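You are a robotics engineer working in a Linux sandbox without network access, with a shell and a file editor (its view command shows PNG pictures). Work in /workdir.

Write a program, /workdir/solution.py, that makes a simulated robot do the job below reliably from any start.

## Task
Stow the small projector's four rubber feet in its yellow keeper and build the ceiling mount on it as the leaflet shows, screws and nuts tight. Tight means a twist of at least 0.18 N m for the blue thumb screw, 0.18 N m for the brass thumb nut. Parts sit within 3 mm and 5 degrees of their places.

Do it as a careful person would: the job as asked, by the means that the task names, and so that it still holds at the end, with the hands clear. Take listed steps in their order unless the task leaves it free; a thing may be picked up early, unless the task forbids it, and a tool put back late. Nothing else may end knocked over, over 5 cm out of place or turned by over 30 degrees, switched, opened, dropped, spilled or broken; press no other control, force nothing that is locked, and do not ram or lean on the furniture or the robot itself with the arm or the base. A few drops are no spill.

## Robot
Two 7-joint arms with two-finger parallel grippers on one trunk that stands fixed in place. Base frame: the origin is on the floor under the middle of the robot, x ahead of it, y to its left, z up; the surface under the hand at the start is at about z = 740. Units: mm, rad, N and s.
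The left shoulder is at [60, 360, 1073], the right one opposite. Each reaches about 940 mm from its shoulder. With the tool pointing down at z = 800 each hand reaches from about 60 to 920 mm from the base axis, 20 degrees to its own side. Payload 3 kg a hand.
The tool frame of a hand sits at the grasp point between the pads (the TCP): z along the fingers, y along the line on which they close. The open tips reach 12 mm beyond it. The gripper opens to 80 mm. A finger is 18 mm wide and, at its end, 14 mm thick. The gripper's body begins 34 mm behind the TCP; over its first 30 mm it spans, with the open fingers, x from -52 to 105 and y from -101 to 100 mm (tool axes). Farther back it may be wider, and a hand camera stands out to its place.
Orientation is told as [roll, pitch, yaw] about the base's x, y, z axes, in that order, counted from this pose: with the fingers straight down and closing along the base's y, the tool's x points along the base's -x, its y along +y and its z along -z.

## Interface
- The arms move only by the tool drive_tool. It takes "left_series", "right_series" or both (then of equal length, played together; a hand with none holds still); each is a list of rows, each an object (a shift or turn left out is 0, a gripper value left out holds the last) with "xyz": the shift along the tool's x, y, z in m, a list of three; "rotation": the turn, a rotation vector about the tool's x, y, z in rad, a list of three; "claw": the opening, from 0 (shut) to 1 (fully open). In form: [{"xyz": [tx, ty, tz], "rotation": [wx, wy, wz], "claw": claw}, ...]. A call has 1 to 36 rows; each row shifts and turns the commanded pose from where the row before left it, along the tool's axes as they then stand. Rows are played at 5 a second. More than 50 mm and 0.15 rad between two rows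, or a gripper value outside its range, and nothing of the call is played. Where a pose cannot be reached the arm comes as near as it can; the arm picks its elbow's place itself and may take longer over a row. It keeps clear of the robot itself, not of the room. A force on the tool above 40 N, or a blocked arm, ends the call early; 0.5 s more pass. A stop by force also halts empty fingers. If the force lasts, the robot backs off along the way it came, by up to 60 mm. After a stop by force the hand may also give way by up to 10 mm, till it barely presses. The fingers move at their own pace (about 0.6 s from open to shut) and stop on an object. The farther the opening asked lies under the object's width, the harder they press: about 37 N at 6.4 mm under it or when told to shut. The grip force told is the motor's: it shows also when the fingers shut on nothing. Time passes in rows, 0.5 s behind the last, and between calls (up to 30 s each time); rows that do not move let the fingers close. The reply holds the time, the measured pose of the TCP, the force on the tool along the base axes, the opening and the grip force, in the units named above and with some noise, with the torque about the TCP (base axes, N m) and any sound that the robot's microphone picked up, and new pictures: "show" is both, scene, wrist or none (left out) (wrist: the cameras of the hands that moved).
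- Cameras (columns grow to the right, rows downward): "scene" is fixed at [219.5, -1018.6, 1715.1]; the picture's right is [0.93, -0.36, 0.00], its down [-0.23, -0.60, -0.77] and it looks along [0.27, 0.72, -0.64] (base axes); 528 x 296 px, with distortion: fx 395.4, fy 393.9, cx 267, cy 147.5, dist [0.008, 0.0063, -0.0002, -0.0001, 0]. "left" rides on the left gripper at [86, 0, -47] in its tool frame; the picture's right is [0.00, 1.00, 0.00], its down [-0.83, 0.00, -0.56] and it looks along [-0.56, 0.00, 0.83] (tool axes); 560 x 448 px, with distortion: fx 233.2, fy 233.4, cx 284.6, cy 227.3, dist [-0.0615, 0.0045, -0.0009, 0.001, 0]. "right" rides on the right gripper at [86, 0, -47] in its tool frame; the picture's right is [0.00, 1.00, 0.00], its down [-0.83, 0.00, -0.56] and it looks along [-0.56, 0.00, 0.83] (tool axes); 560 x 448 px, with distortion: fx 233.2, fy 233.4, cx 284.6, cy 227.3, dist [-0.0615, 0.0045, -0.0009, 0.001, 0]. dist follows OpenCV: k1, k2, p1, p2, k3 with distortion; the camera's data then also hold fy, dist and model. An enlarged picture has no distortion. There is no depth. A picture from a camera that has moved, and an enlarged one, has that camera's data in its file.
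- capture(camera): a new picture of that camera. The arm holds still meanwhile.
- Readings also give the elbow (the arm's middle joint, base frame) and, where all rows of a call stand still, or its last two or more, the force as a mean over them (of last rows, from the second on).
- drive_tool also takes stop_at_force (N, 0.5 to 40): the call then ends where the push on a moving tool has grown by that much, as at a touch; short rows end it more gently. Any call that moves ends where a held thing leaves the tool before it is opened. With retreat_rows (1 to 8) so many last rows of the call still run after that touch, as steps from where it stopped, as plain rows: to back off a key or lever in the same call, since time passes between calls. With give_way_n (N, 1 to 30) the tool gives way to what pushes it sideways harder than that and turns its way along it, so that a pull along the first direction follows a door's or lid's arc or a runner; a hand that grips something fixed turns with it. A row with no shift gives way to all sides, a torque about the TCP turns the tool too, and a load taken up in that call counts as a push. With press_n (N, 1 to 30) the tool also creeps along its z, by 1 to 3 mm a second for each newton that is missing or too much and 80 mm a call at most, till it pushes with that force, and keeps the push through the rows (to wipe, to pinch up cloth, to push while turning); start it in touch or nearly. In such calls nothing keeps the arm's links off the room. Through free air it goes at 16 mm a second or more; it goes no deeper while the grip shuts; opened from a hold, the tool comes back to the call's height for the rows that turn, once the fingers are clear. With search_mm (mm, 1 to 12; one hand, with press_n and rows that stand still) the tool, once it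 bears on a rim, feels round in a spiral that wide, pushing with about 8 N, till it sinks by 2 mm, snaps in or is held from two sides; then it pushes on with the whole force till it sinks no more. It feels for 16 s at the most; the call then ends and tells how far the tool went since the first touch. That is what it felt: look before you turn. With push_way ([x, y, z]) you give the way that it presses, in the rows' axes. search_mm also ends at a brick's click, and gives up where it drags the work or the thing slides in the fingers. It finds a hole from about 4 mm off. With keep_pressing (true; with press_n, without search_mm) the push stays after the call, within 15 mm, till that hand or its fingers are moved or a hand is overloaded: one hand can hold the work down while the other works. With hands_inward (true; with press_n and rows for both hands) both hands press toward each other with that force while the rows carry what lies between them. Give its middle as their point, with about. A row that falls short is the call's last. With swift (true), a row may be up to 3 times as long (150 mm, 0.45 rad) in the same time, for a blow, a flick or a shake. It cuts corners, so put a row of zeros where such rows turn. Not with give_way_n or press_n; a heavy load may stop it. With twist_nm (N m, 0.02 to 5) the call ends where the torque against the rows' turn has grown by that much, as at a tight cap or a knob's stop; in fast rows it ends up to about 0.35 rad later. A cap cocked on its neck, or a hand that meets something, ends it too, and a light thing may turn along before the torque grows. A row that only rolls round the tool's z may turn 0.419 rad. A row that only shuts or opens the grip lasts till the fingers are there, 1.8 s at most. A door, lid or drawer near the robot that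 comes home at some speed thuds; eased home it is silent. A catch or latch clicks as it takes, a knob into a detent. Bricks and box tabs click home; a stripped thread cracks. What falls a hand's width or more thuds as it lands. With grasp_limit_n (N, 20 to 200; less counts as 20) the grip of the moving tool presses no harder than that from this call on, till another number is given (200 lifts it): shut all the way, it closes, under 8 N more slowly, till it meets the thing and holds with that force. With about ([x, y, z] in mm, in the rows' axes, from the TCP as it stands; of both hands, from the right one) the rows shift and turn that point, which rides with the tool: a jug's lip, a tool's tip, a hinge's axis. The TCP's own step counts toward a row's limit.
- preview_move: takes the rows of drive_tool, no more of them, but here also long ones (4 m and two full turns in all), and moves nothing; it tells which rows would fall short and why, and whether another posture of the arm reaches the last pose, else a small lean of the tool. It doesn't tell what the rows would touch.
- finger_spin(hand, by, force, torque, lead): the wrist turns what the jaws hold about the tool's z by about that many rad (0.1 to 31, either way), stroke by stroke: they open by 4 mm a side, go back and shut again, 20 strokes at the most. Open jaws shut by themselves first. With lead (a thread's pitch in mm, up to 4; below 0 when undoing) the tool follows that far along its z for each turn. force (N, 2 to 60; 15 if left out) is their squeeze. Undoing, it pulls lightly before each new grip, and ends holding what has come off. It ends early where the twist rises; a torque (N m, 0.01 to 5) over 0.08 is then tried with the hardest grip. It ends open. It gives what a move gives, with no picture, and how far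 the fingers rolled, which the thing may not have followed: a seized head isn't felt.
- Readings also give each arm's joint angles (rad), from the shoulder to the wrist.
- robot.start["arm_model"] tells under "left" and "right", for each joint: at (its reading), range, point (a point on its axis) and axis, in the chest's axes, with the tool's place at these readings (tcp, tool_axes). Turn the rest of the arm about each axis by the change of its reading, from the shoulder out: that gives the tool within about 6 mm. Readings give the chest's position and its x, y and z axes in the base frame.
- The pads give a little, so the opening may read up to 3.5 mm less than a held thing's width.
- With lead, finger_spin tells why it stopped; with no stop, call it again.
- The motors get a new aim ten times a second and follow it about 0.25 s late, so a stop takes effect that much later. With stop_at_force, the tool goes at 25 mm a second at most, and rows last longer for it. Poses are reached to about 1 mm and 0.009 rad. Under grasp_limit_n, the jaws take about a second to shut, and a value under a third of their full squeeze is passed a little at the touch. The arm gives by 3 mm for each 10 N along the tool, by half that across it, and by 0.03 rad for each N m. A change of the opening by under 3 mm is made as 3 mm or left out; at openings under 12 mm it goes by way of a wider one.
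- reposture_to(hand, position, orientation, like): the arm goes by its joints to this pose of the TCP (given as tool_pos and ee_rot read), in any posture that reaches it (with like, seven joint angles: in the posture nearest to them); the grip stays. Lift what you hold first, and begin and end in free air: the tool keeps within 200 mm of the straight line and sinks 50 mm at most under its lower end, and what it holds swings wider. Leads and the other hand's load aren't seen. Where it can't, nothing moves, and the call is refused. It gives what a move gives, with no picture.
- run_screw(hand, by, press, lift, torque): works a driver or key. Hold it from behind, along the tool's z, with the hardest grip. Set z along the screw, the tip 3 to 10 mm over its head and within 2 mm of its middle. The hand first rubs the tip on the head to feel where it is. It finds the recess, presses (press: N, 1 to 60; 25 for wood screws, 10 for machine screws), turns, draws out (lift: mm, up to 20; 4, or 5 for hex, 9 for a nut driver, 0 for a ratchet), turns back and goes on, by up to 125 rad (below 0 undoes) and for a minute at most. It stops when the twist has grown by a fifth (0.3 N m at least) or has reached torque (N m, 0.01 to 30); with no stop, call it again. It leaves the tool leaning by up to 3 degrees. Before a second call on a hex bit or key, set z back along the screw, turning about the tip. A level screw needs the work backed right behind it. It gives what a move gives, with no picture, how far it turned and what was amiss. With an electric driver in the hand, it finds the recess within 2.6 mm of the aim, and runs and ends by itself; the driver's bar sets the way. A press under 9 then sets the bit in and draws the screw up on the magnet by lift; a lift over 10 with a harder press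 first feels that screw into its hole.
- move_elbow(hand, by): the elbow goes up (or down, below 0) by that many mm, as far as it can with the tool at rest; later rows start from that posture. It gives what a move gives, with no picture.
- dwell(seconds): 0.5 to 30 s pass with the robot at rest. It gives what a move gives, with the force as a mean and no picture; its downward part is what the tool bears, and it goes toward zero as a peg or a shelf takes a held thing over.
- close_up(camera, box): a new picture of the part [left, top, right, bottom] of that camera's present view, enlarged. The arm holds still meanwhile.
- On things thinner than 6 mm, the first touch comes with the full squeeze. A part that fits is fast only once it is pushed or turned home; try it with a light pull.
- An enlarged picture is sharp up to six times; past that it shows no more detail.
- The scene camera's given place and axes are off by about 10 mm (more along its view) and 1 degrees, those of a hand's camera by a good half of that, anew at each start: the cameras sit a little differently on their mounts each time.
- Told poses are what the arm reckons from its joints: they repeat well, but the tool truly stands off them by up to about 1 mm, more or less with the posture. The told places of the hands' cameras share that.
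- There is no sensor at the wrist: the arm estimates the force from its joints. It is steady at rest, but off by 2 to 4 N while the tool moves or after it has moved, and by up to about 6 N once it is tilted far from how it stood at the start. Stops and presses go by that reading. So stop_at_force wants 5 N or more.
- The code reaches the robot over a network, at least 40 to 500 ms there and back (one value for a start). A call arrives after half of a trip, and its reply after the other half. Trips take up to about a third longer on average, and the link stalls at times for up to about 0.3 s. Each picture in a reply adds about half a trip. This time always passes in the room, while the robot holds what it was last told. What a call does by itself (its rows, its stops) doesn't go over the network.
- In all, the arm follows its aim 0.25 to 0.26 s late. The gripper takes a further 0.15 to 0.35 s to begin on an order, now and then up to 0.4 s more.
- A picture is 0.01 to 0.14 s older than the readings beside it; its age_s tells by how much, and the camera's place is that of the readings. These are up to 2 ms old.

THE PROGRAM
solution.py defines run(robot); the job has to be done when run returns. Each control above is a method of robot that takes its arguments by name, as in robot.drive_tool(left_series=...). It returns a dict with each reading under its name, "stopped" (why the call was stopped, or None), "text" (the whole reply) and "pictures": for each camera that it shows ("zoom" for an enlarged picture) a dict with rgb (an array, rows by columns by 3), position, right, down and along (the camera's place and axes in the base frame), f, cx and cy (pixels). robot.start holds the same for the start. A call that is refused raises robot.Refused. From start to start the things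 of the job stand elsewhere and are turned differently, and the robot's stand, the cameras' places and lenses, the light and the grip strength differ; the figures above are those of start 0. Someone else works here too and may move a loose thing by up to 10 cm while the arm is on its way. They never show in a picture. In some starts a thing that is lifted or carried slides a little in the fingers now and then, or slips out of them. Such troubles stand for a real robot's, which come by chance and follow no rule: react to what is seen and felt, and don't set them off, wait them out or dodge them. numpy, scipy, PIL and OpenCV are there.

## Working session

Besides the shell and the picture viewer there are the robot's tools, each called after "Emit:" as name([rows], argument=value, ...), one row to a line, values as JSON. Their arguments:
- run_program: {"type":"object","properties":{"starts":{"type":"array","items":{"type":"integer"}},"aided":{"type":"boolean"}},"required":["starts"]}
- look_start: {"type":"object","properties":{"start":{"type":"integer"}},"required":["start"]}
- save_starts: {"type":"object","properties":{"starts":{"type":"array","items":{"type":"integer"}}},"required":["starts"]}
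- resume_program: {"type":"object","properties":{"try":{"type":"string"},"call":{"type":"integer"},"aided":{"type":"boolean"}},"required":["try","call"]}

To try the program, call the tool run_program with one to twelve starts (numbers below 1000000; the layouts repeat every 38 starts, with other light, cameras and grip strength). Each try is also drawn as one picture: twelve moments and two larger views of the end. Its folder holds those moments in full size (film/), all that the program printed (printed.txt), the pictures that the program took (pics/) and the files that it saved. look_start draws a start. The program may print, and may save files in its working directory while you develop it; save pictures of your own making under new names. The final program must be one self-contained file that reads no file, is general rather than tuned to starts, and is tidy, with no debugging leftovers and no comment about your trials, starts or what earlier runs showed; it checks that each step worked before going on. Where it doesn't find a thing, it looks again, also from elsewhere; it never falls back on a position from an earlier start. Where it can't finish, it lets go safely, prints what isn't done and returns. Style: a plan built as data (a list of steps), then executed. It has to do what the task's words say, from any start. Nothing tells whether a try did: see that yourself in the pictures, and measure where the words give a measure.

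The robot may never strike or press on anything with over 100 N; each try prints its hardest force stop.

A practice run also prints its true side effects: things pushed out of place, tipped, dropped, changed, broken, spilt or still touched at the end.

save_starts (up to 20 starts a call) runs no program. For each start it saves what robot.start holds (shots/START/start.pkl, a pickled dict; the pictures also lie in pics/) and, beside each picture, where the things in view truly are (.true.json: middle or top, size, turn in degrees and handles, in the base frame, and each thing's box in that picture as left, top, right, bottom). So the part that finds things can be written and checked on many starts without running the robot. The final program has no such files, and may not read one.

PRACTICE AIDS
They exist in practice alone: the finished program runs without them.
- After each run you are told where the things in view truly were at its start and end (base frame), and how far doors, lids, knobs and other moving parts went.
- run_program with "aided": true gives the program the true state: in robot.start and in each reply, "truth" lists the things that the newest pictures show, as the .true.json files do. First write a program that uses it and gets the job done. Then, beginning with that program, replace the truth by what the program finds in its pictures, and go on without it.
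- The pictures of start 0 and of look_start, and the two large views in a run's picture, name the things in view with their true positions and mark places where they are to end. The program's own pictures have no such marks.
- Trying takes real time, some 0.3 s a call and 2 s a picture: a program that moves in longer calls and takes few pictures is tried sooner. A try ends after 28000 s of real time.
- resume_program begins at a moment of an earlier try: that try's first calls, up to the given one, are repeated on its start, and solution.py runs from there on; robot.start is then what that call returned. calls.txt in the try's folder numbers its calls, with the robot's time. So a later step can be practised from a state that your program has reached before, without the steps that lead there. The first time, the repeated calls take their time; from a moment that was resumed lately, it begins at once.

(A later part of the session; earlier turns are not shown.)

```bash
cd /workdir && ls -la src dev && wc -l src/*
```

```text
dev:
total 216
drwxr-xr-x 3 agent agent 4096 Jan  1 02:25 .
drwxr-xr-x 9 agent agent 4096 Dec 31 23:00 ..
-rw-r--r-- 1 agent agent  244 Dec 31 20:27 D0.pkl
-rw-r--r-- 1 agent agent  457 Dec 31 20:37 M0.pkl
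-rw-r--r-- 1 agent agent 2984 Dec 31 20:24 ba0.py
-rwxr-xr-x 1 agent agent  177 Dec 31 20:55 build.sh
-rw-r--r-- 1 agent agent  712 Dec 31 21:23 c1.py
-rw-r--r-- 1 agent agent 1159 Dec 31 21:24 c2.py
-rw-r--r-- 1 agent agent  948 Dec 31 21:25 c3.py
-rw-r--r-- 1 agent agent 9783 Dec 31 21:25 cal.pkl
-rw-r--r-- 1 agent agent 1494 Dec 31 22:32 ck.py
-rw-r--r-- 1 agent agent 1391 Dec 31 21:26 col1.py
-rw-r--r-- 1 agent agent  701 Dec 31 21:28 col2.py
-rw-r--r-- 1 agent agent 2454 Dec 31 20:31 collect1.py
-rw-r--r-- 1 agent agent 3488 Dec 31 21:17 collect2.py
-rw-r--r-- 1 agent agent 1182 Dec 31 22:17 d1.py
-rw-r--r-- 1 agent agent  443 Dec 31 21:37 dall.sh
-rw-r--r-- 1 agent agent 1236 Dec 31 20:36 env.py
-rw-r--r-- 1 agent agent 1287 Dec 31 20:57 exp1.py
-rw-r--r-- 1 agent agent 4569 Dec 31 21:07 exp2.py
-rwxr-xr-x 1 agent agent  202 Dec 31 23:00 from.sh
-rw-r--r-- 1 agent agent   33 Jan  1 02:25 from.txt
-rw-r--r-- 1 agent agent 5428 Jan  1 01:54 h.py
-rw-r--r-- 1 agent agent 2836 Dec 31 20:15 lib0.py
-rwxr-xr-x 1 agent agent  353 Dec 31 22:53 log.sh
-rw-r--r-- 1 agent agent  512 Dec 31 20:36 m1.py
-rw-r--r-- 1 agent agent 1455 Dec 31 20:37 m2.py
-rw-r--r-- 1 agent agent 2121 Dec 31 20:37 m3.py
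-rw-r--r-- 1 agent agent 2882 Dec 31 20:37 m4.py
-rw-r--r-- 1 agent agent 1621 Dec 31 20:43 m5.py
-rw-r--r-- 1 agent agent 1321 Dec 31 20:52 m6.py
-rw-r--r-- 1 agent agent  758 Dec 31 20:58 m7.py
-rw-r--r-- 1 agent agent 1737 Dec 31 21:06 m8.py
-rw-r--r-- 1 agent agent 2902 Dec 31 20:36 meas.py
-rw-r--r-- 1 agent agent  767 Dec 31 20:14 mont.py
-rw-r--r-- 1 agent agent  755 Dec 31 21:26 mos.py
-rw-r--r-- 1 agent agent 1224 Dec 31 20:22 ortho.py
-rw-r--r-- 1 agent agent 1966 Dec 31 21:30 ov.py
-rw-r--r-- 1 agent agent 1365 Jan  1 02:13 plan.py
drwxr-xr-x 2 agent agent 4096 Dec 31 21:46 scenes
-rw-r--r-- 1 agent agent 1103 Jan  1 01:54 show.py
-rw-r--r-- 1 agent agent  879 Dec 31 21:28 sv.py
-rw-r--r-- 1 agent agent 1037 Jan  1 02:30 t.py
-rw-r--r-- 1 agent agent  646 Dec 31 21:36 t1.py
-rw-r--r-- 1 agent agent  344 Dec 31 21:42 t2.py
-rw-r--r-- 1 agent agent 1175 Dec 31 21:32 tune.py
-rw-r--r-- 1 agent agent   12 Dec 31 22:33 upto.py
-rw-r--r-- 1 agent agent  569 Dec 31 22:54 x1.py
-rw-r--r-- 1 agent agent  102 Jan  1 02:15 x2.py
-rw-r--r-- 1 agent agent 1106 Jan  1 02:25 x3.py

src:
total 144
drwxr-xr-x 2 agent agent  4096 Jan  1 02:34 .
drwxr-xr-x 9 agent agent  4096 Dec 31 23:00 ..
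-rw-r--r-- 1 agent agent 14006 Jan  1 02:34 a_geometry.py
-rw-r--r-- 1 agent agent 13055 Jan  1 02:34 b_models.py
-rw-r--r-- 1 agent agent 14188 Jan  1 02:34 c_vision.py
-rw-r--r-- 1 agent agent  5463 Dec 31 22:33 d_arm.py
-rw-r--r-- 1 agent agent  5365 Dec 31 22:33 e_hand.py
-rw-r--r-- 1 agent agent  4517 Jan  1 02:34 f_scene.py
-rw-r--r-- 1 agent agent 10224 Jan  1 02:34 g_search.py
-rw-r--r-- 1 agent agent 20579 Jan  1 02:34 h_planner.py
-rw-r--r-- 1 agent agent  2515 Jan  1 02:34 i_plan.py
-rw-r--r-- 1 agent agent  7774 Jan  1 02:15 j_scout.py
-rw-r--r-- 1 agent agent 12142 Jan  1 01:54 k_work.py
-rw-r--r-- 1 agent agent   140 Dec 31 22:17 l_run.py
   320 src/a_geometry.py
   242 src/b_models.py
   245 src/c_vision.py
    97 src/d_arm.py
   118 src/e_hand.py
   107 src/f_scene.py
   167 src/g_search.py
   349 src/h_planner.py
    44 src/i_plan.py
   160 src/j_scout.py
   256 src/k_work.py
     6 src/l_run.py
  2111 total
```

```bash
cd /workdir && cat src/a_geometry.py src/b_models.py
```

```text
"""Stow a projector's rubber feet and build the ceiling mount on it.

Every part is described by a small solid model. The hand cameras are calibrated on the yellow keeper, the
parts are found by colour and measured by fitting their models to edges, and a planner picks grasps that
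are within reach and clear of everything on the table. Units: mm, rad, N.
"""
from collections import Counter, namedtuple
from contextlib import contextmanager, suppress
from dataclasses import dataclass

import cv2
import numpy as np
from scipy.optimize import least_squares
from scipy.spatial.transform import Rotation

cv2.setNumThreads(1)


# ---------------------------------------------------------------------------------------------- geometry

X, Y, Z = np.eye(3)
DOWN = np.diag([-1.0, 1.0, -1.0])
rad = np.radians


def unit(v):
    v = np.asarray(v, float)
    return v / np.maximum(np.linalg.norm(v, axis=-1, keepdims=True), 1e-12)


def dot(a, b):
    return (a * b).sum(-1)


def wrap(angle):
    return (angle + np.pi) % (2 * np.pi) - np.pi


def rotation(axis, angle):
    """Rotation matrices about one unit axis, for an angle or an array of angles."""
    k = np.array([[0, -axis[2], axis[1]], [axis[2], 0, -axis[0]], [-axis[1], axis[0], 0]], float)
    angle = np.asarray(angle, float)[..., None, None]
    return np.eye(3) + np.sin(angle) * k + (1 - np.cos(angle)) * (k @ k)


def frame(position=(0, 0, 0), axes=np.eye(3)):
    axes, position = np.asarray(axes, float), np.asarray(position, float)
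    pose = np.zeros(np.broadcast_shapes(axes.shape[:-2], position.shape[:-1]) + (4, 4))
    pose[..., :3, :3], pose[..., :3, 3], pose[..., 3, 3] = axes, position, 1
    return pose


def shift(x=0.0, y=0.0, z=0.0):
    return frame((x, y, z))


def turn(axis, angle):
    return frame(axes=rotation(axis, angle))


def inverse(pose):
    axes = np.swapaxes(pose[..., :3, :3], -1, -2)
    return frame(-(axes @ pose[..., :3, 3:])[..., 0], axes)


def apply(pose, points):
    return np.asarray(points, float) @ pose[:3, :3].T + pose[:3, 3]


def carried(poses, spheres):
    """Spheres (x, y, z, radius) given in a frame, for each of some poses of that frame."""
    points = spheres[..., :3] @ np.swapaxes(poses[:, :3, :3], 1, 2) + poses[:, None, :3, 3]
    return np.dstack([points, np.broadcast_to(spheres[..., 3], points.shape[:2])])


def from_twist(twist):
    return frame(twist[:3], Rotation.from_rotvec(twist[3:]).as_matrix())


def to_twist(pose):
    return np.r_[pose[:3, 3], Rotation.from_matrix(pose[:3, :3]).as_rotvec()]


def apart(a, b):
    """Distance and angle between two poses."""
    twist = to_twist(inverse(a) @ b)
    return np.linalg.norm(twist[:3]), np.linalg.norm(twist[3:])


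def between(a, b, share):
    return a @ from_twist(share * to_twist(inverse(a) @ b))


def angle_between(a, b):
    return np.arccos(np.clip(dot(unit(a), unit(b)), -1, 1))


def swing(a, b):
    """The shortest rotation that takes direction a to direction b."""
    axis = np.cross(unit(a), unit(b))
    if np.linalg.norm(axis) < 1e-9:
        axis = np.cross(a, [0.36, 0.48, 0.8])
    return rotation(unit(axis), angle_between(a, b))


def heading(pose):
    return np.arctan2(pose[1, 0], pose[0, 0])


def circle(x, y, radius):
    a = np.linspace(0, 2 * np.pi, 72, endpoint=False)
    return np.c_[x + radius * np.cos(a), y + radius * np.sin(a)]


def arc(x, y, radius, first, last):
    a = np.linspace(first, last, 16)
    return np.c_[x + radius * np.cos(a), y + radius * np.sin(a)]


def rectangle(half_x, half_y, corner=0.0):
    signs = [(1, 1), (-1, 1), (-1, -1), (1, -1)]
    if not corner:
        return np.array(signs) * [half_x, half_y]
    return np.vstack([arc(sx * (half_x - corner), sy * (half_y - corner), corner, k * np.pi / 2, (k + 1) * np.pi / 2)
                      for k, (sx, sy) in enumerate(signs)])


def slot(line, radius):
    """The outline round a line of points."""
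    line = np.asarray(line, float)
    ways = unit(np.gradient(line, axis=0))
    right = radius * np.c_[ways[:, 1], -ways[:, 0]]
    first, last = np.arctan2(*right[[0, -1]].T[::-1])
    return np.vstack([line + right, arc(*line[-1], radius, last, last + np.pi),
                      (line - right)[::-1], arc(*line[0], radius, first + np.pi, first + 2 * np.pi)])


class Solids:
    """A set of upright prisms with rounded corners (boxes and cylinders), each in a frame of its own."""

    SIDES = np.arange(16) * np.pi / 8
    NORMALS = np.vstack([np.c_[np.cos(SIDES), np.sin(SIDES), np.zeros(16)], Z, -Z])

    def __init__(self, poses=(), sizes=()):
        self.poses = np.reshape(poses, (-1, 4, 4)).astype(float)
        self.sizes = np.reshape(sizes, (-1, 4)).astype(float)  # three half sizes and the corner radius

    def __len__(self):
        return len(self.sizes)

    def __add__(self, other):
        return Solids(np.vstack([self.poses, other.poses]), np.vstack([self.sizes, other.sizes]))

    def moved(self, pose):
        return Solids(pose @ self.poses, self.sizes)

    def local(self, points):
        return (points[None] - self.poses[:, None, :3, 3]) @ self.poses[:, :3, :3]

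    def distances(self, points):
        """Signed distance from each solid (rows) to each point (columns)."""
        over = np.abs(self.local(np.asarray(points, float))) - self.sizes[:, None, :3]
        corner = self.sizes[:, None, 3]
        x, y, z = over[..., 0] + corner, over[..., 1] + corner, over[..., 2]
        side = np.hypot(np.maximum(x, 0), np.maximum(y, 0)) + np.minimum(np.maximum(x, y), 0) - corner
        return np.hypot(np.maximum(side, 0), np.maximum(z, 0)) + np.minimum(np.maximum(side, z), 0)

    def distance(self, points):
        return self.distances(points).min(0, initial=1e3)

    def near(self, point, radius):
        keep = self.distances([point])[:, 0] < radius
        return Solids(self.poses[keep], self.sizes[keep])

    def bounds(self):
        """The lowest and the highest corner of a box in base axes round each solid."""
        axes, corner = self.poses[:, :3, :3], self.sizes[:, 3:]
        core = self.sizes[:, :3] - corner * [1, 1, 0]
        half = (np.abs(axes) @ core[..., None])[..., 0] + corner * np.hypot(axes[..., 0], axes[..., 1])
        return self.poses[:, :3, 3] - half, self.poses[:, :3, 3] + half

    def room(self, spheres, most):
        """The narrowest gap, up to most, between the solids and each group of spheres (groups x spheres x 4)."""
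        flat = spheres.reshape(-1, 4)
        gaps = np.full(len(flat), float(most))
        low, high = (np.ascontiguousarray((flat[:, :3] + side * (flat[:, 3:] + most)).T) for side in (-1, 1))
        starts, ends = self.bounds()
        for k in np.flatnonzero(((starts < high.max(1, initial=-1e9)) & (ends > low.min(1, initial=1e9))).all(1)):
            near = np.flatnonzero(low[2] < ends[k, 2])
            for axis in (0, 1):
                near = near[(low[axis, near] < ends[k, axis]) & (high[axis, near] > starts[k, axis])]
            gap = Solids(self.poses[k], self.sizes[k]).distances(flat[near, :3])[0] - flat[near, 3]
            gaps[near] = np.minimum(gaps[near], gap)
        return gaps.reshape(spheres.shape[:2]).min(1, initial=most)

    def hits(self, eye, points, shrink=0.25):
        """For each ray from the eye to a point, the share of its length at which it first meets a solid."""
        if not len(self) or not len(points):
            return np.full(len(points), np.inf)
        corner = self.sizes[:, 3:]
        core = np.c_[self.sizes[:, :2] - corner, self.sizes[:, 2]]
        reach = core @ np.abs(self.NORMALS).T + 0.98 * corner * (self.NORMALS[:, 2] == 0) - shrink
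        origin = self.local(np.array([eye]))
        room = (reach[:, None] - origin @ self.NORMALS.T).astype(np.float32)
        rate = ((self.local(points) - origin) @ self.NORMALS.T).astype(np.float32)
        rate[np.abs(rate) < 1e-6] = 1e-6
        share = room / rate
        enter = np.where(rate < 0, share, 0).max(-1)
        leave = np.where(rate > 0, share, np.inf).min(-1)
        return np.where((enter < leave) & (enter > 0), enter, np.inf).min(0)

    def hulls(self):
        """The corner points of each solid."""
        a = self.SIDES + np.pi / 16
        way = np.c_[np.cos(a), np.sin(a)]
        corner = self.sizes[:, None, 3:]
        ring = np.sign(way) * (self.sizes[:, None, :2] - corner) + corner * way
        height = np.broadcast_to(self.sizes[:, None, 2:3], ring.shape[:2] + (1,))
        points = np.hstack([np.dstack([ring, height]), np.dstack([ring, -height])])
        return points @ np.swapaxes(self.poses[:, :3, :3], 1, 2) + self.poses[:, None, :3, 3]


def block(low, high, corner=0.0, at=np.eye(4)):
    low, high = np.array(low, float), np.array(high, float)
    return Solids(at @ frame((low + high) / 2), np.r_[(high - low) / 2, corner])


def cylinder(radius, z0, z1, at=np.eye(4)):
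    return block((-radius, -radius, z0), (radius, radius, z1), radius, at)


class Shape:
    """A rigid model: solids that hide and collide, and the edges that show in a picture."""

    def __init__(self, spacing=1.5):
        self.spacing = spacing
        self.solids = Solids()
        self.edges = np.zeros((0, 13))  # point, tangent, the two face normals, 1 if rounded
        self.cones = []

    def add(self, *solids):
        self.solids = sum(solids, self.solids)
        return self

    def edge(self, at, points, tangents, one, other, rounded=False):
        vectors = [np.broadcast_to(v, points.shape) @ at[:3, :3].T for v in (tangents, one, other)]
        self.edges = np.vstack([self.edges, np.c_[np.hstack([apply(at, points)] + vectors), [rounded] * len(points)]])

    def lathe(self, profile, at=np.eye(4), solid=True):
        """A turned body. The profile lists (radius, height) with the material on its left; a third figure is the
        radius of a rounded edge, which shows only as an outline."""
        fillets = [corner[2] if len(corner) > 2 else 0 for corner in profile]
        profile = np.array([corner[:2] for corner in profile], float)
        ways = unit(np.diff(profile, axis=0))
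        for corner, fillet, before, after in zip(profile[1:-1], fillets[1:], ways, ways[1:]):
            if before[0] * after[1] - before[1] * after[0] > 0.4:
                r, z = corner + 0.27 * fillet * (after - before)
                a = np.linspace(0, 2 * np.pi, max(20, int(2 * np.pi * r / self.spacing)), endpoint=False)
                out = np.c_[np.cos(a), np.sin(a), 0 * a]
                self.edge(at, r * out + z * Z, np.cross(Z, out), before[1] * out - before[0] * Z,
                          after[1] * out - after[0] * Z, fillet > 0)
        for (r0, z0), (r1, z1), low, high in zip(profile, profile[1:], fillets, fillets[1:]):
            if z1 - z0 > 1.2:
                self.cones.append((at, r0, z0 + low, r1, z1 - high))
            if solid and z1 > z0:
                self.add(cylinder(min(r0, r1), z0 + 0.3 * low, z1 - 0.3 * high, at))
        return self

    def wall(self, outline, z0, z1, at=np.eye(4), hole=False, foot=True):
        """The edges of an outline (anticlockwise) drawn out from z0 to z1; a hole shows only its near rim."""
        outline = np.asarray(outline, float)
        outline = outline[np.linalg.norm(outline - np.roll(outline, 1, 0), axis=1) > 1e-6]
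        steps = np.roll(outline, -1, 0) - outline
        lengths = np.linalg.norm(steps, axis=1)
        ends = np.cumsum(lengths)
        count = max(16, int(ends[-1] / self.spacing))
        along = (np.arange(count) + 0.5) * ends[-1] / count
        k = np.searchsorted(ends, along)
        ways = np.c_[unit(steps), 0 * lengths]
        points = np.c_[outline[k], 0 * k] + ways[k] * (along - ends[k] + lengths[k])[:, None]
        out = np.cross(ways, Z)
        self.edge(at, points + z1 * Z, ways[k], Z, Z if hole else out[k])
        if foot:
            self.edge(at, points + z0 * Z, ways[k], -Z, -Z if hole else out[k])
        if not hole and z1 - z0 > 4:
            heights = np.arange(z0 + 1, z1 - 0.5, self.spacing)
            for i in np.flatnonzero(np.cross(np.roll(ways, 1, 0), ways)[:, 2] > 0.6):
                self.edge(at, np.r_[outline[i], 0] + heights[:, None] * Z, Z, out[i - 1], out[i])
        return self

    def box(self, low, high, corner=0.0, at=np.eye(4), foot=True):
        low, high = np.array(low, float), np.array(high, float)
        outline = rectangle(*(high - low)[:2] / 2, corner) + (high + low)[:2] / 2
        return self.wall(outline, low[2], high[2], at, foot=foot).add(block(low, high, corner, at))

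    def include(self, other, at=np.eye(4)):
        e = other.edges
        turned = [e[:, k:k + 3] @ at[:3, :3].T for k in (3, 6, 9)]
        self.edges = np.vstack([self.edges, np.hstack([apply(at, e[:, :3])] + turned + [e[:, 12:]])])
        self.cones += [(at @ cone[0],) + cone[1:] for cone in other.cones]
        return self.add(other.solids.moved(at))

    def facing(self, eye):
        """Points and tangents of the edges and outlines that face an eye given in the model's frame."""
        e = self.edges
        sight = unit(eye - e[:, :3])
        one, other = dot(sight, e[:, 6:9]), dot(sight, e[:, 9:12])
        seen = (np.maximum(one, other) > 0.03) & ((e[:, 12] == 0) | (np.minimum(one, other) < 0))
        found = [e[seen, :6]]
        for at, r0, z0, r1, z1 in self.cones:
            x, y, z = apply(inverse(at), eye)
            touch = (r0 + (z - z0) * (r1 - r0) / (z1 - z0)) / max(np.hypot(x, y), 1e-6)
            if abs(touch) < 0.9:
                count = max(1, int((z1 - z0) / self.spacing * 1.5))
                share = (np.arange(count)[:, None] + 0.5) / count
                for a in np.arctan2(y, x) + np.array([-1, 1]) * np.arccos(touch):
                    low, high = apply(at, [[r * np.cos(a), r * np.sin(a), h] for r, h in ((r0, z0), (r1, z1))])
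                    found.append(np.c_[low + share * (high - low), np.tile(unit(high - low), (count, 1))])
        found = np.vstack(found)
        return found[:, :3], found[:, 3:]
# ------------------------------------------------------------------------------------------------ models

SOCKETS = [(100, 72), (100, -72), (-100, -72), (-100, 72)]
RINGS = [(x, -82.4) for x in (-54, -18, 18, 54)]
DECK, PLATEAU, RING_FLOOR, SOCKET_FLOOR = 80.0, 88.0, 82.0, 89.0
ARM_TOP, DISC_TOP, STUD_X = 108.0, 111.0, 56.0
CHEEK, PIN_HEIGHT = 18.6, 27.0
SPINS = turn(Z, np.arange(24) * np.pi / 12)
HALVES, FIXED = SPINS[::12], SPINS[:1]


def keeper_shape():
    shape = Shape(1.5).box((-69, -95.4, RING_FLOOR - 0.5), (69, -69.4, RING_FLOOR), foot=False)
    for x, y in RINGS:
        shape.lathe([(11.77, 0), (11.77, 5.8), (9.68, 5.8), (9.68, 5)], shift(x, y, RING_FLOOR), solid=False)
        shape.add(cylinder(11.77, 0, 5.8, shift(x, y, RING_FLOOR)))
    return shape


def projector_shape():
    shape = keeper_shape().add(block((-130, -105, 0), (130, 105, DECK - 3), 14),
                               block((-126, -101, DECK - 3), (126, 101, DECK), 14),
                               block((-77.5, -56, DECK), (77.5, 56, PLATEAU), 10),
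                               cylinder(35, 105, 127, shift(72, 0, 42) @ turn(X, np.pi / 2)))
    for x, y in SOCKETS:
        shape.lathe([(12.75, DECK), (12.75, 93.8, 0.6), (9.8, 93.8), (9.8, 93)], shift(x, y), solid=False)
        shape.add(cylinder(12.75, DECK, SOCKET_FLOOR, shift(x, y)))
        for k in range(8):
            shape.add(block((9.3, -4.5, SOCKET_FLOOR), (12.3, 4.5, 94), 0, shift(x, y) @ turn(Z, k * np.pi / 4)))
        for radius in (4.8, 2.65):
            shape.wall(circle(x, y, radius), SOCKET_FLOOR, 89.3, hole=True, foot=False)
    return shape


def foot_shape():
    return Shape(1.0).lathe([(0, 0), (8.2, 0, 1.5), (8.2, 16.8, 2.0), (0, 16.8)])


def spacer_shape():
    return Shape(1.0).lathe([(2.75, 1), (2.75, 0), (8.28, 0, 1.2), (8.28, 16.1), (5.4, 16.1), (4.65, 18.6),
                             (2.75, 18.6), (2.75, 17.6)])


def screw_shape():
    return Shape(1.0).lathe([(0, -22.3), (1.7, -22.3), (2.25, -21.4), (2.25, 0), (8.4, 0), (8.4, 2.1), (4.9, 2.1), (4.9, 7),
                             (12.7, 7, 0.9), (12.7, 19, 0.9), (0, 19)])


def nut_shape():
    return Shape(1.0).lathe([(3, 1), (3, 0), (7.2, 0), (7.2, 5.4), (13.05, 5.4), (12.55, 15.9), (3, 15.9), (3, 15)])


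def pin_shape():
    return Shape(1.0).lathe([(0, -46), (1.7, -46), (3.55, -42), (3.55, 0), (9, 0), (9, 3), (7.45, 7), (7.45, 22),
                             (9, 26), (9, 29), (8, 30), (0, 30)])


def arm_shape():
    hole, width = np.array([44.0, 72.0]), 11.5
    a, quarter = np.arctan2(hole[1], hole[0]), np.pi / 2
    shape = Shape(1.5).wall(np.vstack([arc(hole[0], -hole[1], width, -a - quarter, quarter - a), [[width / np.sin(a), 0]],
                                       arc(*hole, width, a - quarter, a + quarter),
                                       arc(0, 0, width, a + quarter, 3 * quarter - a)]), -3, 0)
    for side in (-1, 1):
        end = hole * [1, side]
        shape.wall(circle(*end, 6), -3, 0, hole=True).wall(slot([0.24 * end, 0.75 * end], 2.6), -3, 0, hole=True)
        shape.add(block((-width, -width, -3), (np.hypot(*hole) + width, width, 0), width, turn(Z, side * a)))
    return shape.lathe([(2.95, 0), (2.95, 14.7), (2.35, 15.5), (0, 15.5)]).add(block((-5, -7, -20), (5, 7, -3)))


def disc_shape():
    shape = Shape(2.0).lathe([(0, -3), (75, -3), (75, 0), (0, 0)])
    for half in (np.eye(4), turn(Z, np.pi)):
        cheek = half @ turn(X, np.pi / 2)
        shape.wall(circle(STUD_X, 0, 4.3), -3, 0, half, hole=True)
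        shape.wall(np.vstack([[[-18.5, 0], [18.5, 0]], arc(0, 27, 18.5, 0, np.pi)]), 15.7, CHEEK, cheek)
        shape.wall(circle(0, PIN_HEIGHT, 4.5), 15.7, CHEEK, cheek, hole=True)
        shape.add(block((-18.5, 0, 15.7), (18.5, 27, CHEEK), 0, cheek), cylinder(18.5, 15.7, CHEEK, cheek @ shift(y=27)))
        shape.box((15.7, -15.7, 0), (18.5, 15.7, 12), at=half)
        radii = np.linspace(36.3, 63, 9)
        for middle in (52, 78, 104, 130):
            a = rad(middle - 0.72 * (radii - 49.5))
            shape.wall(slot(np.c_[radii * np.cos(a), radii * np.sin(a)], 2.95), -3, 0, half, hole=True)
    return shape


def post_shape():
    shape = Shape(2.0).box((-45, -25, 77), (45, 25, 88), 7).box((-14.8, -14.8, 0), (14.8, 14.8, 77))
    for x in (-32, 32):
        shape.wall(slot([(x, -9), (x, 9)], 3.5), 77, 88, hole=True)
    return shape.wall(circle(0, 0, 4.6), -14.8, 14.8, shift(z=PIN_HEIGHT) @ turn(X, np.pi / 2), hole=True)


def screw_tray_shape():
    shape = Shape(3.0).box((-76.2, -95.1, 0), (76.2, 95.1, 7))
    for y in (-69, -23, 23, 69):
        shape.lathe([(7.3, 7), (7.3, 32.2), (3.4, 32.2), (3.4, 31)], shift(48.4, y)).add(cylinder(2.5, 7, 12, shift(1, y)))
    return shape.add(cylinder(2.5, 7, 12, shift(-49, 23)), cylinder(2.5, 7, 12, shift(-49, 69)),
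                     block((-34, -63, 7), (-11, -42, 26)))


def arm_tray_shape():
    shape = Shape(3.0).box((-94.8, -71.8, 0), (94.8, 71.8, 6.2))
    for x, y in rectangle(72, 57.7):
        shape.lathe([(8.8, 6.2), (8.8, 24), (5.2, 24), (5.2, 26.6), (0, 26.6)], shift(x, y))
    return shape


def stand_shape():
    shape = Shape(2.0).box((-35, -35, 0), (35, 35, 6.3)).wall(rectangle(18.4, 18.4), 6.3, 17.4, foot=False)
    return shape.wall(rectangle(16, 16), 6.3, 17.4, hole=True, foot=False).add(
        *(block((16, -18.4, 6.3), (18.4, 18.4, 17.4), 0, side) for side in SPINS[::6]))


def leaflet_shape():
    board = turn(Y, rad(27))
    return Shape(6.0).wall(rectangle(150, 212) + [150, 0], -1, 0, board @ turn(Y, -np.pi / 2), foot=False).add(
        block((0, -212, 0), (6, 212, 300), 0, board))


def balls(low, high, radius):
    """Spheres (x, y, z, radius) that line a box from inside."""
    steps = [np.linspace(a + radius, b - radius, int(np.ceil((b - a - 2 * radius) / (1.5 * radius))) + 1)
             for a, b in zip(low, high)]
    index = np.indices([len(s) for s in steps]).reshape(3, -1).T
    index = index[((index == 0) | (index == index.max(0))).any(1)]
    return np.c_[np.array([s[k] for s, k in zip(steps, index.T)]).T, np.full(len(index), radius)]


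FINGER_BOXES = [((-8.8, 0, -6), (8.8, 14, 12.2), 3.5), ((-10, 3, -22), (10, 21, -6), 6), ((-11, 5, -36), (11, 27, -20), 7)]
FINGER = np.vstack([balls(*box) for box in FINGER_BOXES])
PALM = np.vstack([balls((-26, -102, -58), (26, 102, -34), 12), balls((-32, -102, -102), (32, 102, -50), 22),
                  balls((-54, -18, -82), (-26, 18, -44), 12), balls((68, -24, -70), (107, 24, -29), 12),
                  [[38, 0, -76, 18], [58, 0, -66, 18], [0, 0, -120, 48], [0, 0, -160, 50], [0, 0, -215, 55]]])


def finger_balls(gap):
    return np.vstack([(FINGER + [0, gap / 2, 0, 0]) * [1, side, 1, 1] for side in (1, -1)])


def hand_solids(gap):
    """What hides the view of the hand's own camera."""
    return sum((block(low, high, 0, turn(Z, half) @ shift(y=gap / 2)) for low, high, _ in FINGER_BOXES
                for half in (0, np.pi)), block((-26, -102, -100), (26, 102, -34)))


PAD_MIDDLE, TIP = 3.4, 12.2  # along the tool's z
JAW_PLAY = 9.0  # how much wider than a thing the jaws open
Grip = namedtuple('Grip', 'tool width cost square')


def grips(centre, width, angles, backs=(0,), cost=0.0, about=FIXED, square=True):
    """Grips that close along y on a centre: they lean about y by the angles and may be drawn back a little."""
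    return [Grip(frame(centre) @ spun @ turn(Y, rad(angle)) @ frame(axes=DOWN) @ shift(z=-PAD_MIDDLE - back),
                 width, cost + (back / 8) ** 2, square and angle == 0) for spun in about for angle in angles for back in backs]


class Kind:
    """What all things of one sort share: shape, colour, symmetries, grips and the ways to lie.

    leans: how it rests on a level surface; tilts: how else it may be found; painted: the heights between which it
    has its colour; holds: the grips to try (a kind without any stands level on the table).
    """

    def __init__(self, name, shape, colour, turns=FIXED, holds=(), leans=((Y, 0),), tilts=(), painted=(-99, 130)):
        self.name, self.shape, self.colour, self.turns = name, shape, colour, turns
        self.grips = [grip for grip in holds if shape.solids.room(
            carried(grip.tool[None], np.vstack([PALM, finger_balls(grip.width + JAW_PLAY)])), 2)[0] > 1]
        self.round = len(turns) > 2
        self.proof = 0.62 if holds else 0.5  # the merit from which a find counts
        corners = shape.solids.hulls().reshape(-1, 3)
        self.middle = (corners.min(0) + corners.max(0)) / 2
        self.radius = np.linalg.norm(corners - self.middle, axis=1).max()
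        self.balls = shape.edges[::1 + len(shape.edges) // 80, :4] * [1, 1, 1, 0]
        self.rests = [self.resting(turn(axis, rad(angle))) for axis, angle in leans]
        leans = np.array([turn(axis, rad(angle)) for axis, angle in [*leans, *tilts]])
        self.attitudes = (SPINS[:, None] @ leans).reshape(-1, 4, 4)
        low, high = corners.min(0), corners.max(0)
        margin, count = 6 + self.radius / 20, int(np.clip(2 * self.radius, 60, 240))
        points = np.random.default_rng(0).uniform(low - margin, high + margin, (30000, 3))
        distance = np.maximum(shape.solids.distance(points), np.maximum(painted[0] - points[:, 2], points[:, 2] - painted[1]))
        self.inner = points[distance < -0.4][:count]  # points that have its colour, and points around it that don't
        if high[2] - low[2] < 50 and not self.round:
            points[:, 2] = np.median(self.inner[:, 2])
            distance = shape.solids.distance(points)
        self.outer = points[(distance > 3) & (distance < margin)][:count]

    def resting(self, lean):
        """The leaning pose that has the middle over the origin and the lowest point at height zero."""
        x, y, _ = apply(lean, self.middle)
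        return shift(-x, -y, -self.shape.solids.moved(lean).bounds()[0][:, 2].min()) @ lean


AROUND = range(-135, 136, 15)
STANDS_OR_LIES = ((Y, 0), (Y, 90))
TUMBLED = ((Y, 180), (Y, 45), (Y, 135))
QUARTER = turn(Z, [np.pi / 2])


def end_grips(low, high, backs):
    """Grips on the two ends of a turned part, to get it out of a narrow place."""
    return grips((0, 0, (low + high) / 2), high - low, [0], backs, 0.5, turn(X, [np.pi / 2, -np.pi / 2]), square=False)


FOOT = Kind('rubber foot', foot_shape(), 'dark', SPINS,
            grips((0, 0, 11.5), 16.4, AROUND, (2, 4.5, 7.5)) + end_grips(0, 16.8, (2.5, 6)), STANDS_OR_LIES)
SPACER = Kind('spacer', spacer_shape(), 'white', SPINS,
              grips((0, 0, 11), 16.7, AROUND, (2, 4.5, 7.5)) + end_grips(0, 18.6, (2.5, 6)), STANDS_OR_LIES, TUMBLED)
SCREW = Kind('thumb screw', screw_shape(), 'blue', SPINS,
             grips((0, 0, 13), 25.8, AROUND, (0, 3, 6)) + end_grips(-22.3, 19, (0, 3.5)),
             ((Y, 90),), ((Y, 0), (Y, 70), (Y, 110), (Y, 180)), (7, 19))
NUT = Kind('thumb nut', nut_shape(), 'yellow', SPINS,
           grips((0, 0, 10.5), 26.4, AROUND, (1, 3.5, 6)) + end_grips(0, 15.9, (1, 5, 9)), STANDS_OR_LIES, TUMBLED)
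PIN = Kind('locking pin', pin_shape(), 'red', SPINS, grips((0, 0, 15), 16.0, AROUND, (0, 3, 6)),
           ((Y, 82.6),), ((Y, 90),), (0, 30))
ARM = Kind('mount arm', arm_shape(), 'white', FIXED,
           grips((0, 0, 9), 5.9, [0], [1.5], about=SPINS) + grips((0, 0, 12.5), 5.9, [-20, 20], cost=0.3, about=SPINS[::2])
           + grips((0, 0, 13.8), 5.9, [-40, 40], cost=0.8, about=SPINS[::2]),
           ((Y, 18.6),), ((Y, 0), (X, 10), (X, -10)), (-3, 0))
DISC = Kind('mount disc', disc_shape(), 'white', HALVES,
            grips((0, 0, 30), 37.2, range(-60, 61, 10))
            + grips((0, 17.1, 24), 37.0, range(-60, 61, 15), cost=1.5, about=QUARTER)
            + grips((0, -17.1, 24), 37.0, range(-60, 61, 15), cost=1.5, about=QUARTER))
POST = Kind('drop post', post_shape(), 'white', HALVES,
            grips((0, 0, 81), 50.0, range(-30, 31, 10)) + grips((24, 0, 82.5), 50.0, range(30, 136, 15), cost=0.3)
            + grips((-24, 0, 82.5), 50.0, range(-135, -29, 15), cost=0.3)
            + grips((0, 0, 60), 29.6, [-120, -105, -90, -75, -60, 60, 75, 90, 105, 120], [6], 0.2, QUARTER),
            ((Y, 0), (X, 82.4), (Y, 68.6)), ((X, 36), (Y, 36), (Y, 180)))
PROJECTOR = Kind('projector', projector_shape(), 'dark', painted=(70, 80))
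KEEPER = Kind('keeper', keeper_shape(), 'yellow')
SCREW_TRAY = Kind('screw tray', screw_tray_shape(), 'grey')
ARM_TRAY = Kind('arm tray', arm_tray_shape(), 'grey', HALVES)
STAND = Kind('post stand', stand_shape(), 'grey', HALVES)
LEAFLET = Kind('leaflet', leaflet_shape(), 'white')
STOCK = {LEAFLET: 1, DISC: 1, ARM: 2, POST: 1, SCREW_TRAY: 1, ARM_TRAY: 1, STAND: 1, PIN: 1, SCREW: 4, NUT: 2, SPACER: 4,
         FOOT: 4}


# For dragging the projector: grips on each of its sockets, and points all round its sides.
SOCKET_GRIPS = [grips((x, y, 91), 28.5, [0], about=SPINS[::2]) + grips((x, y, 94), 28.5, [-40, -20, 20, 40], about=SPINS[::2])
                for x, y in SOCKETS]
FLANKS = Shape(10.0).box((-130, -105, 4), (130, 105, 76), 14).box((37, -127, 4), (107, -105, 40)).edges[:, :4] * [1, 1, 1, 0]
```

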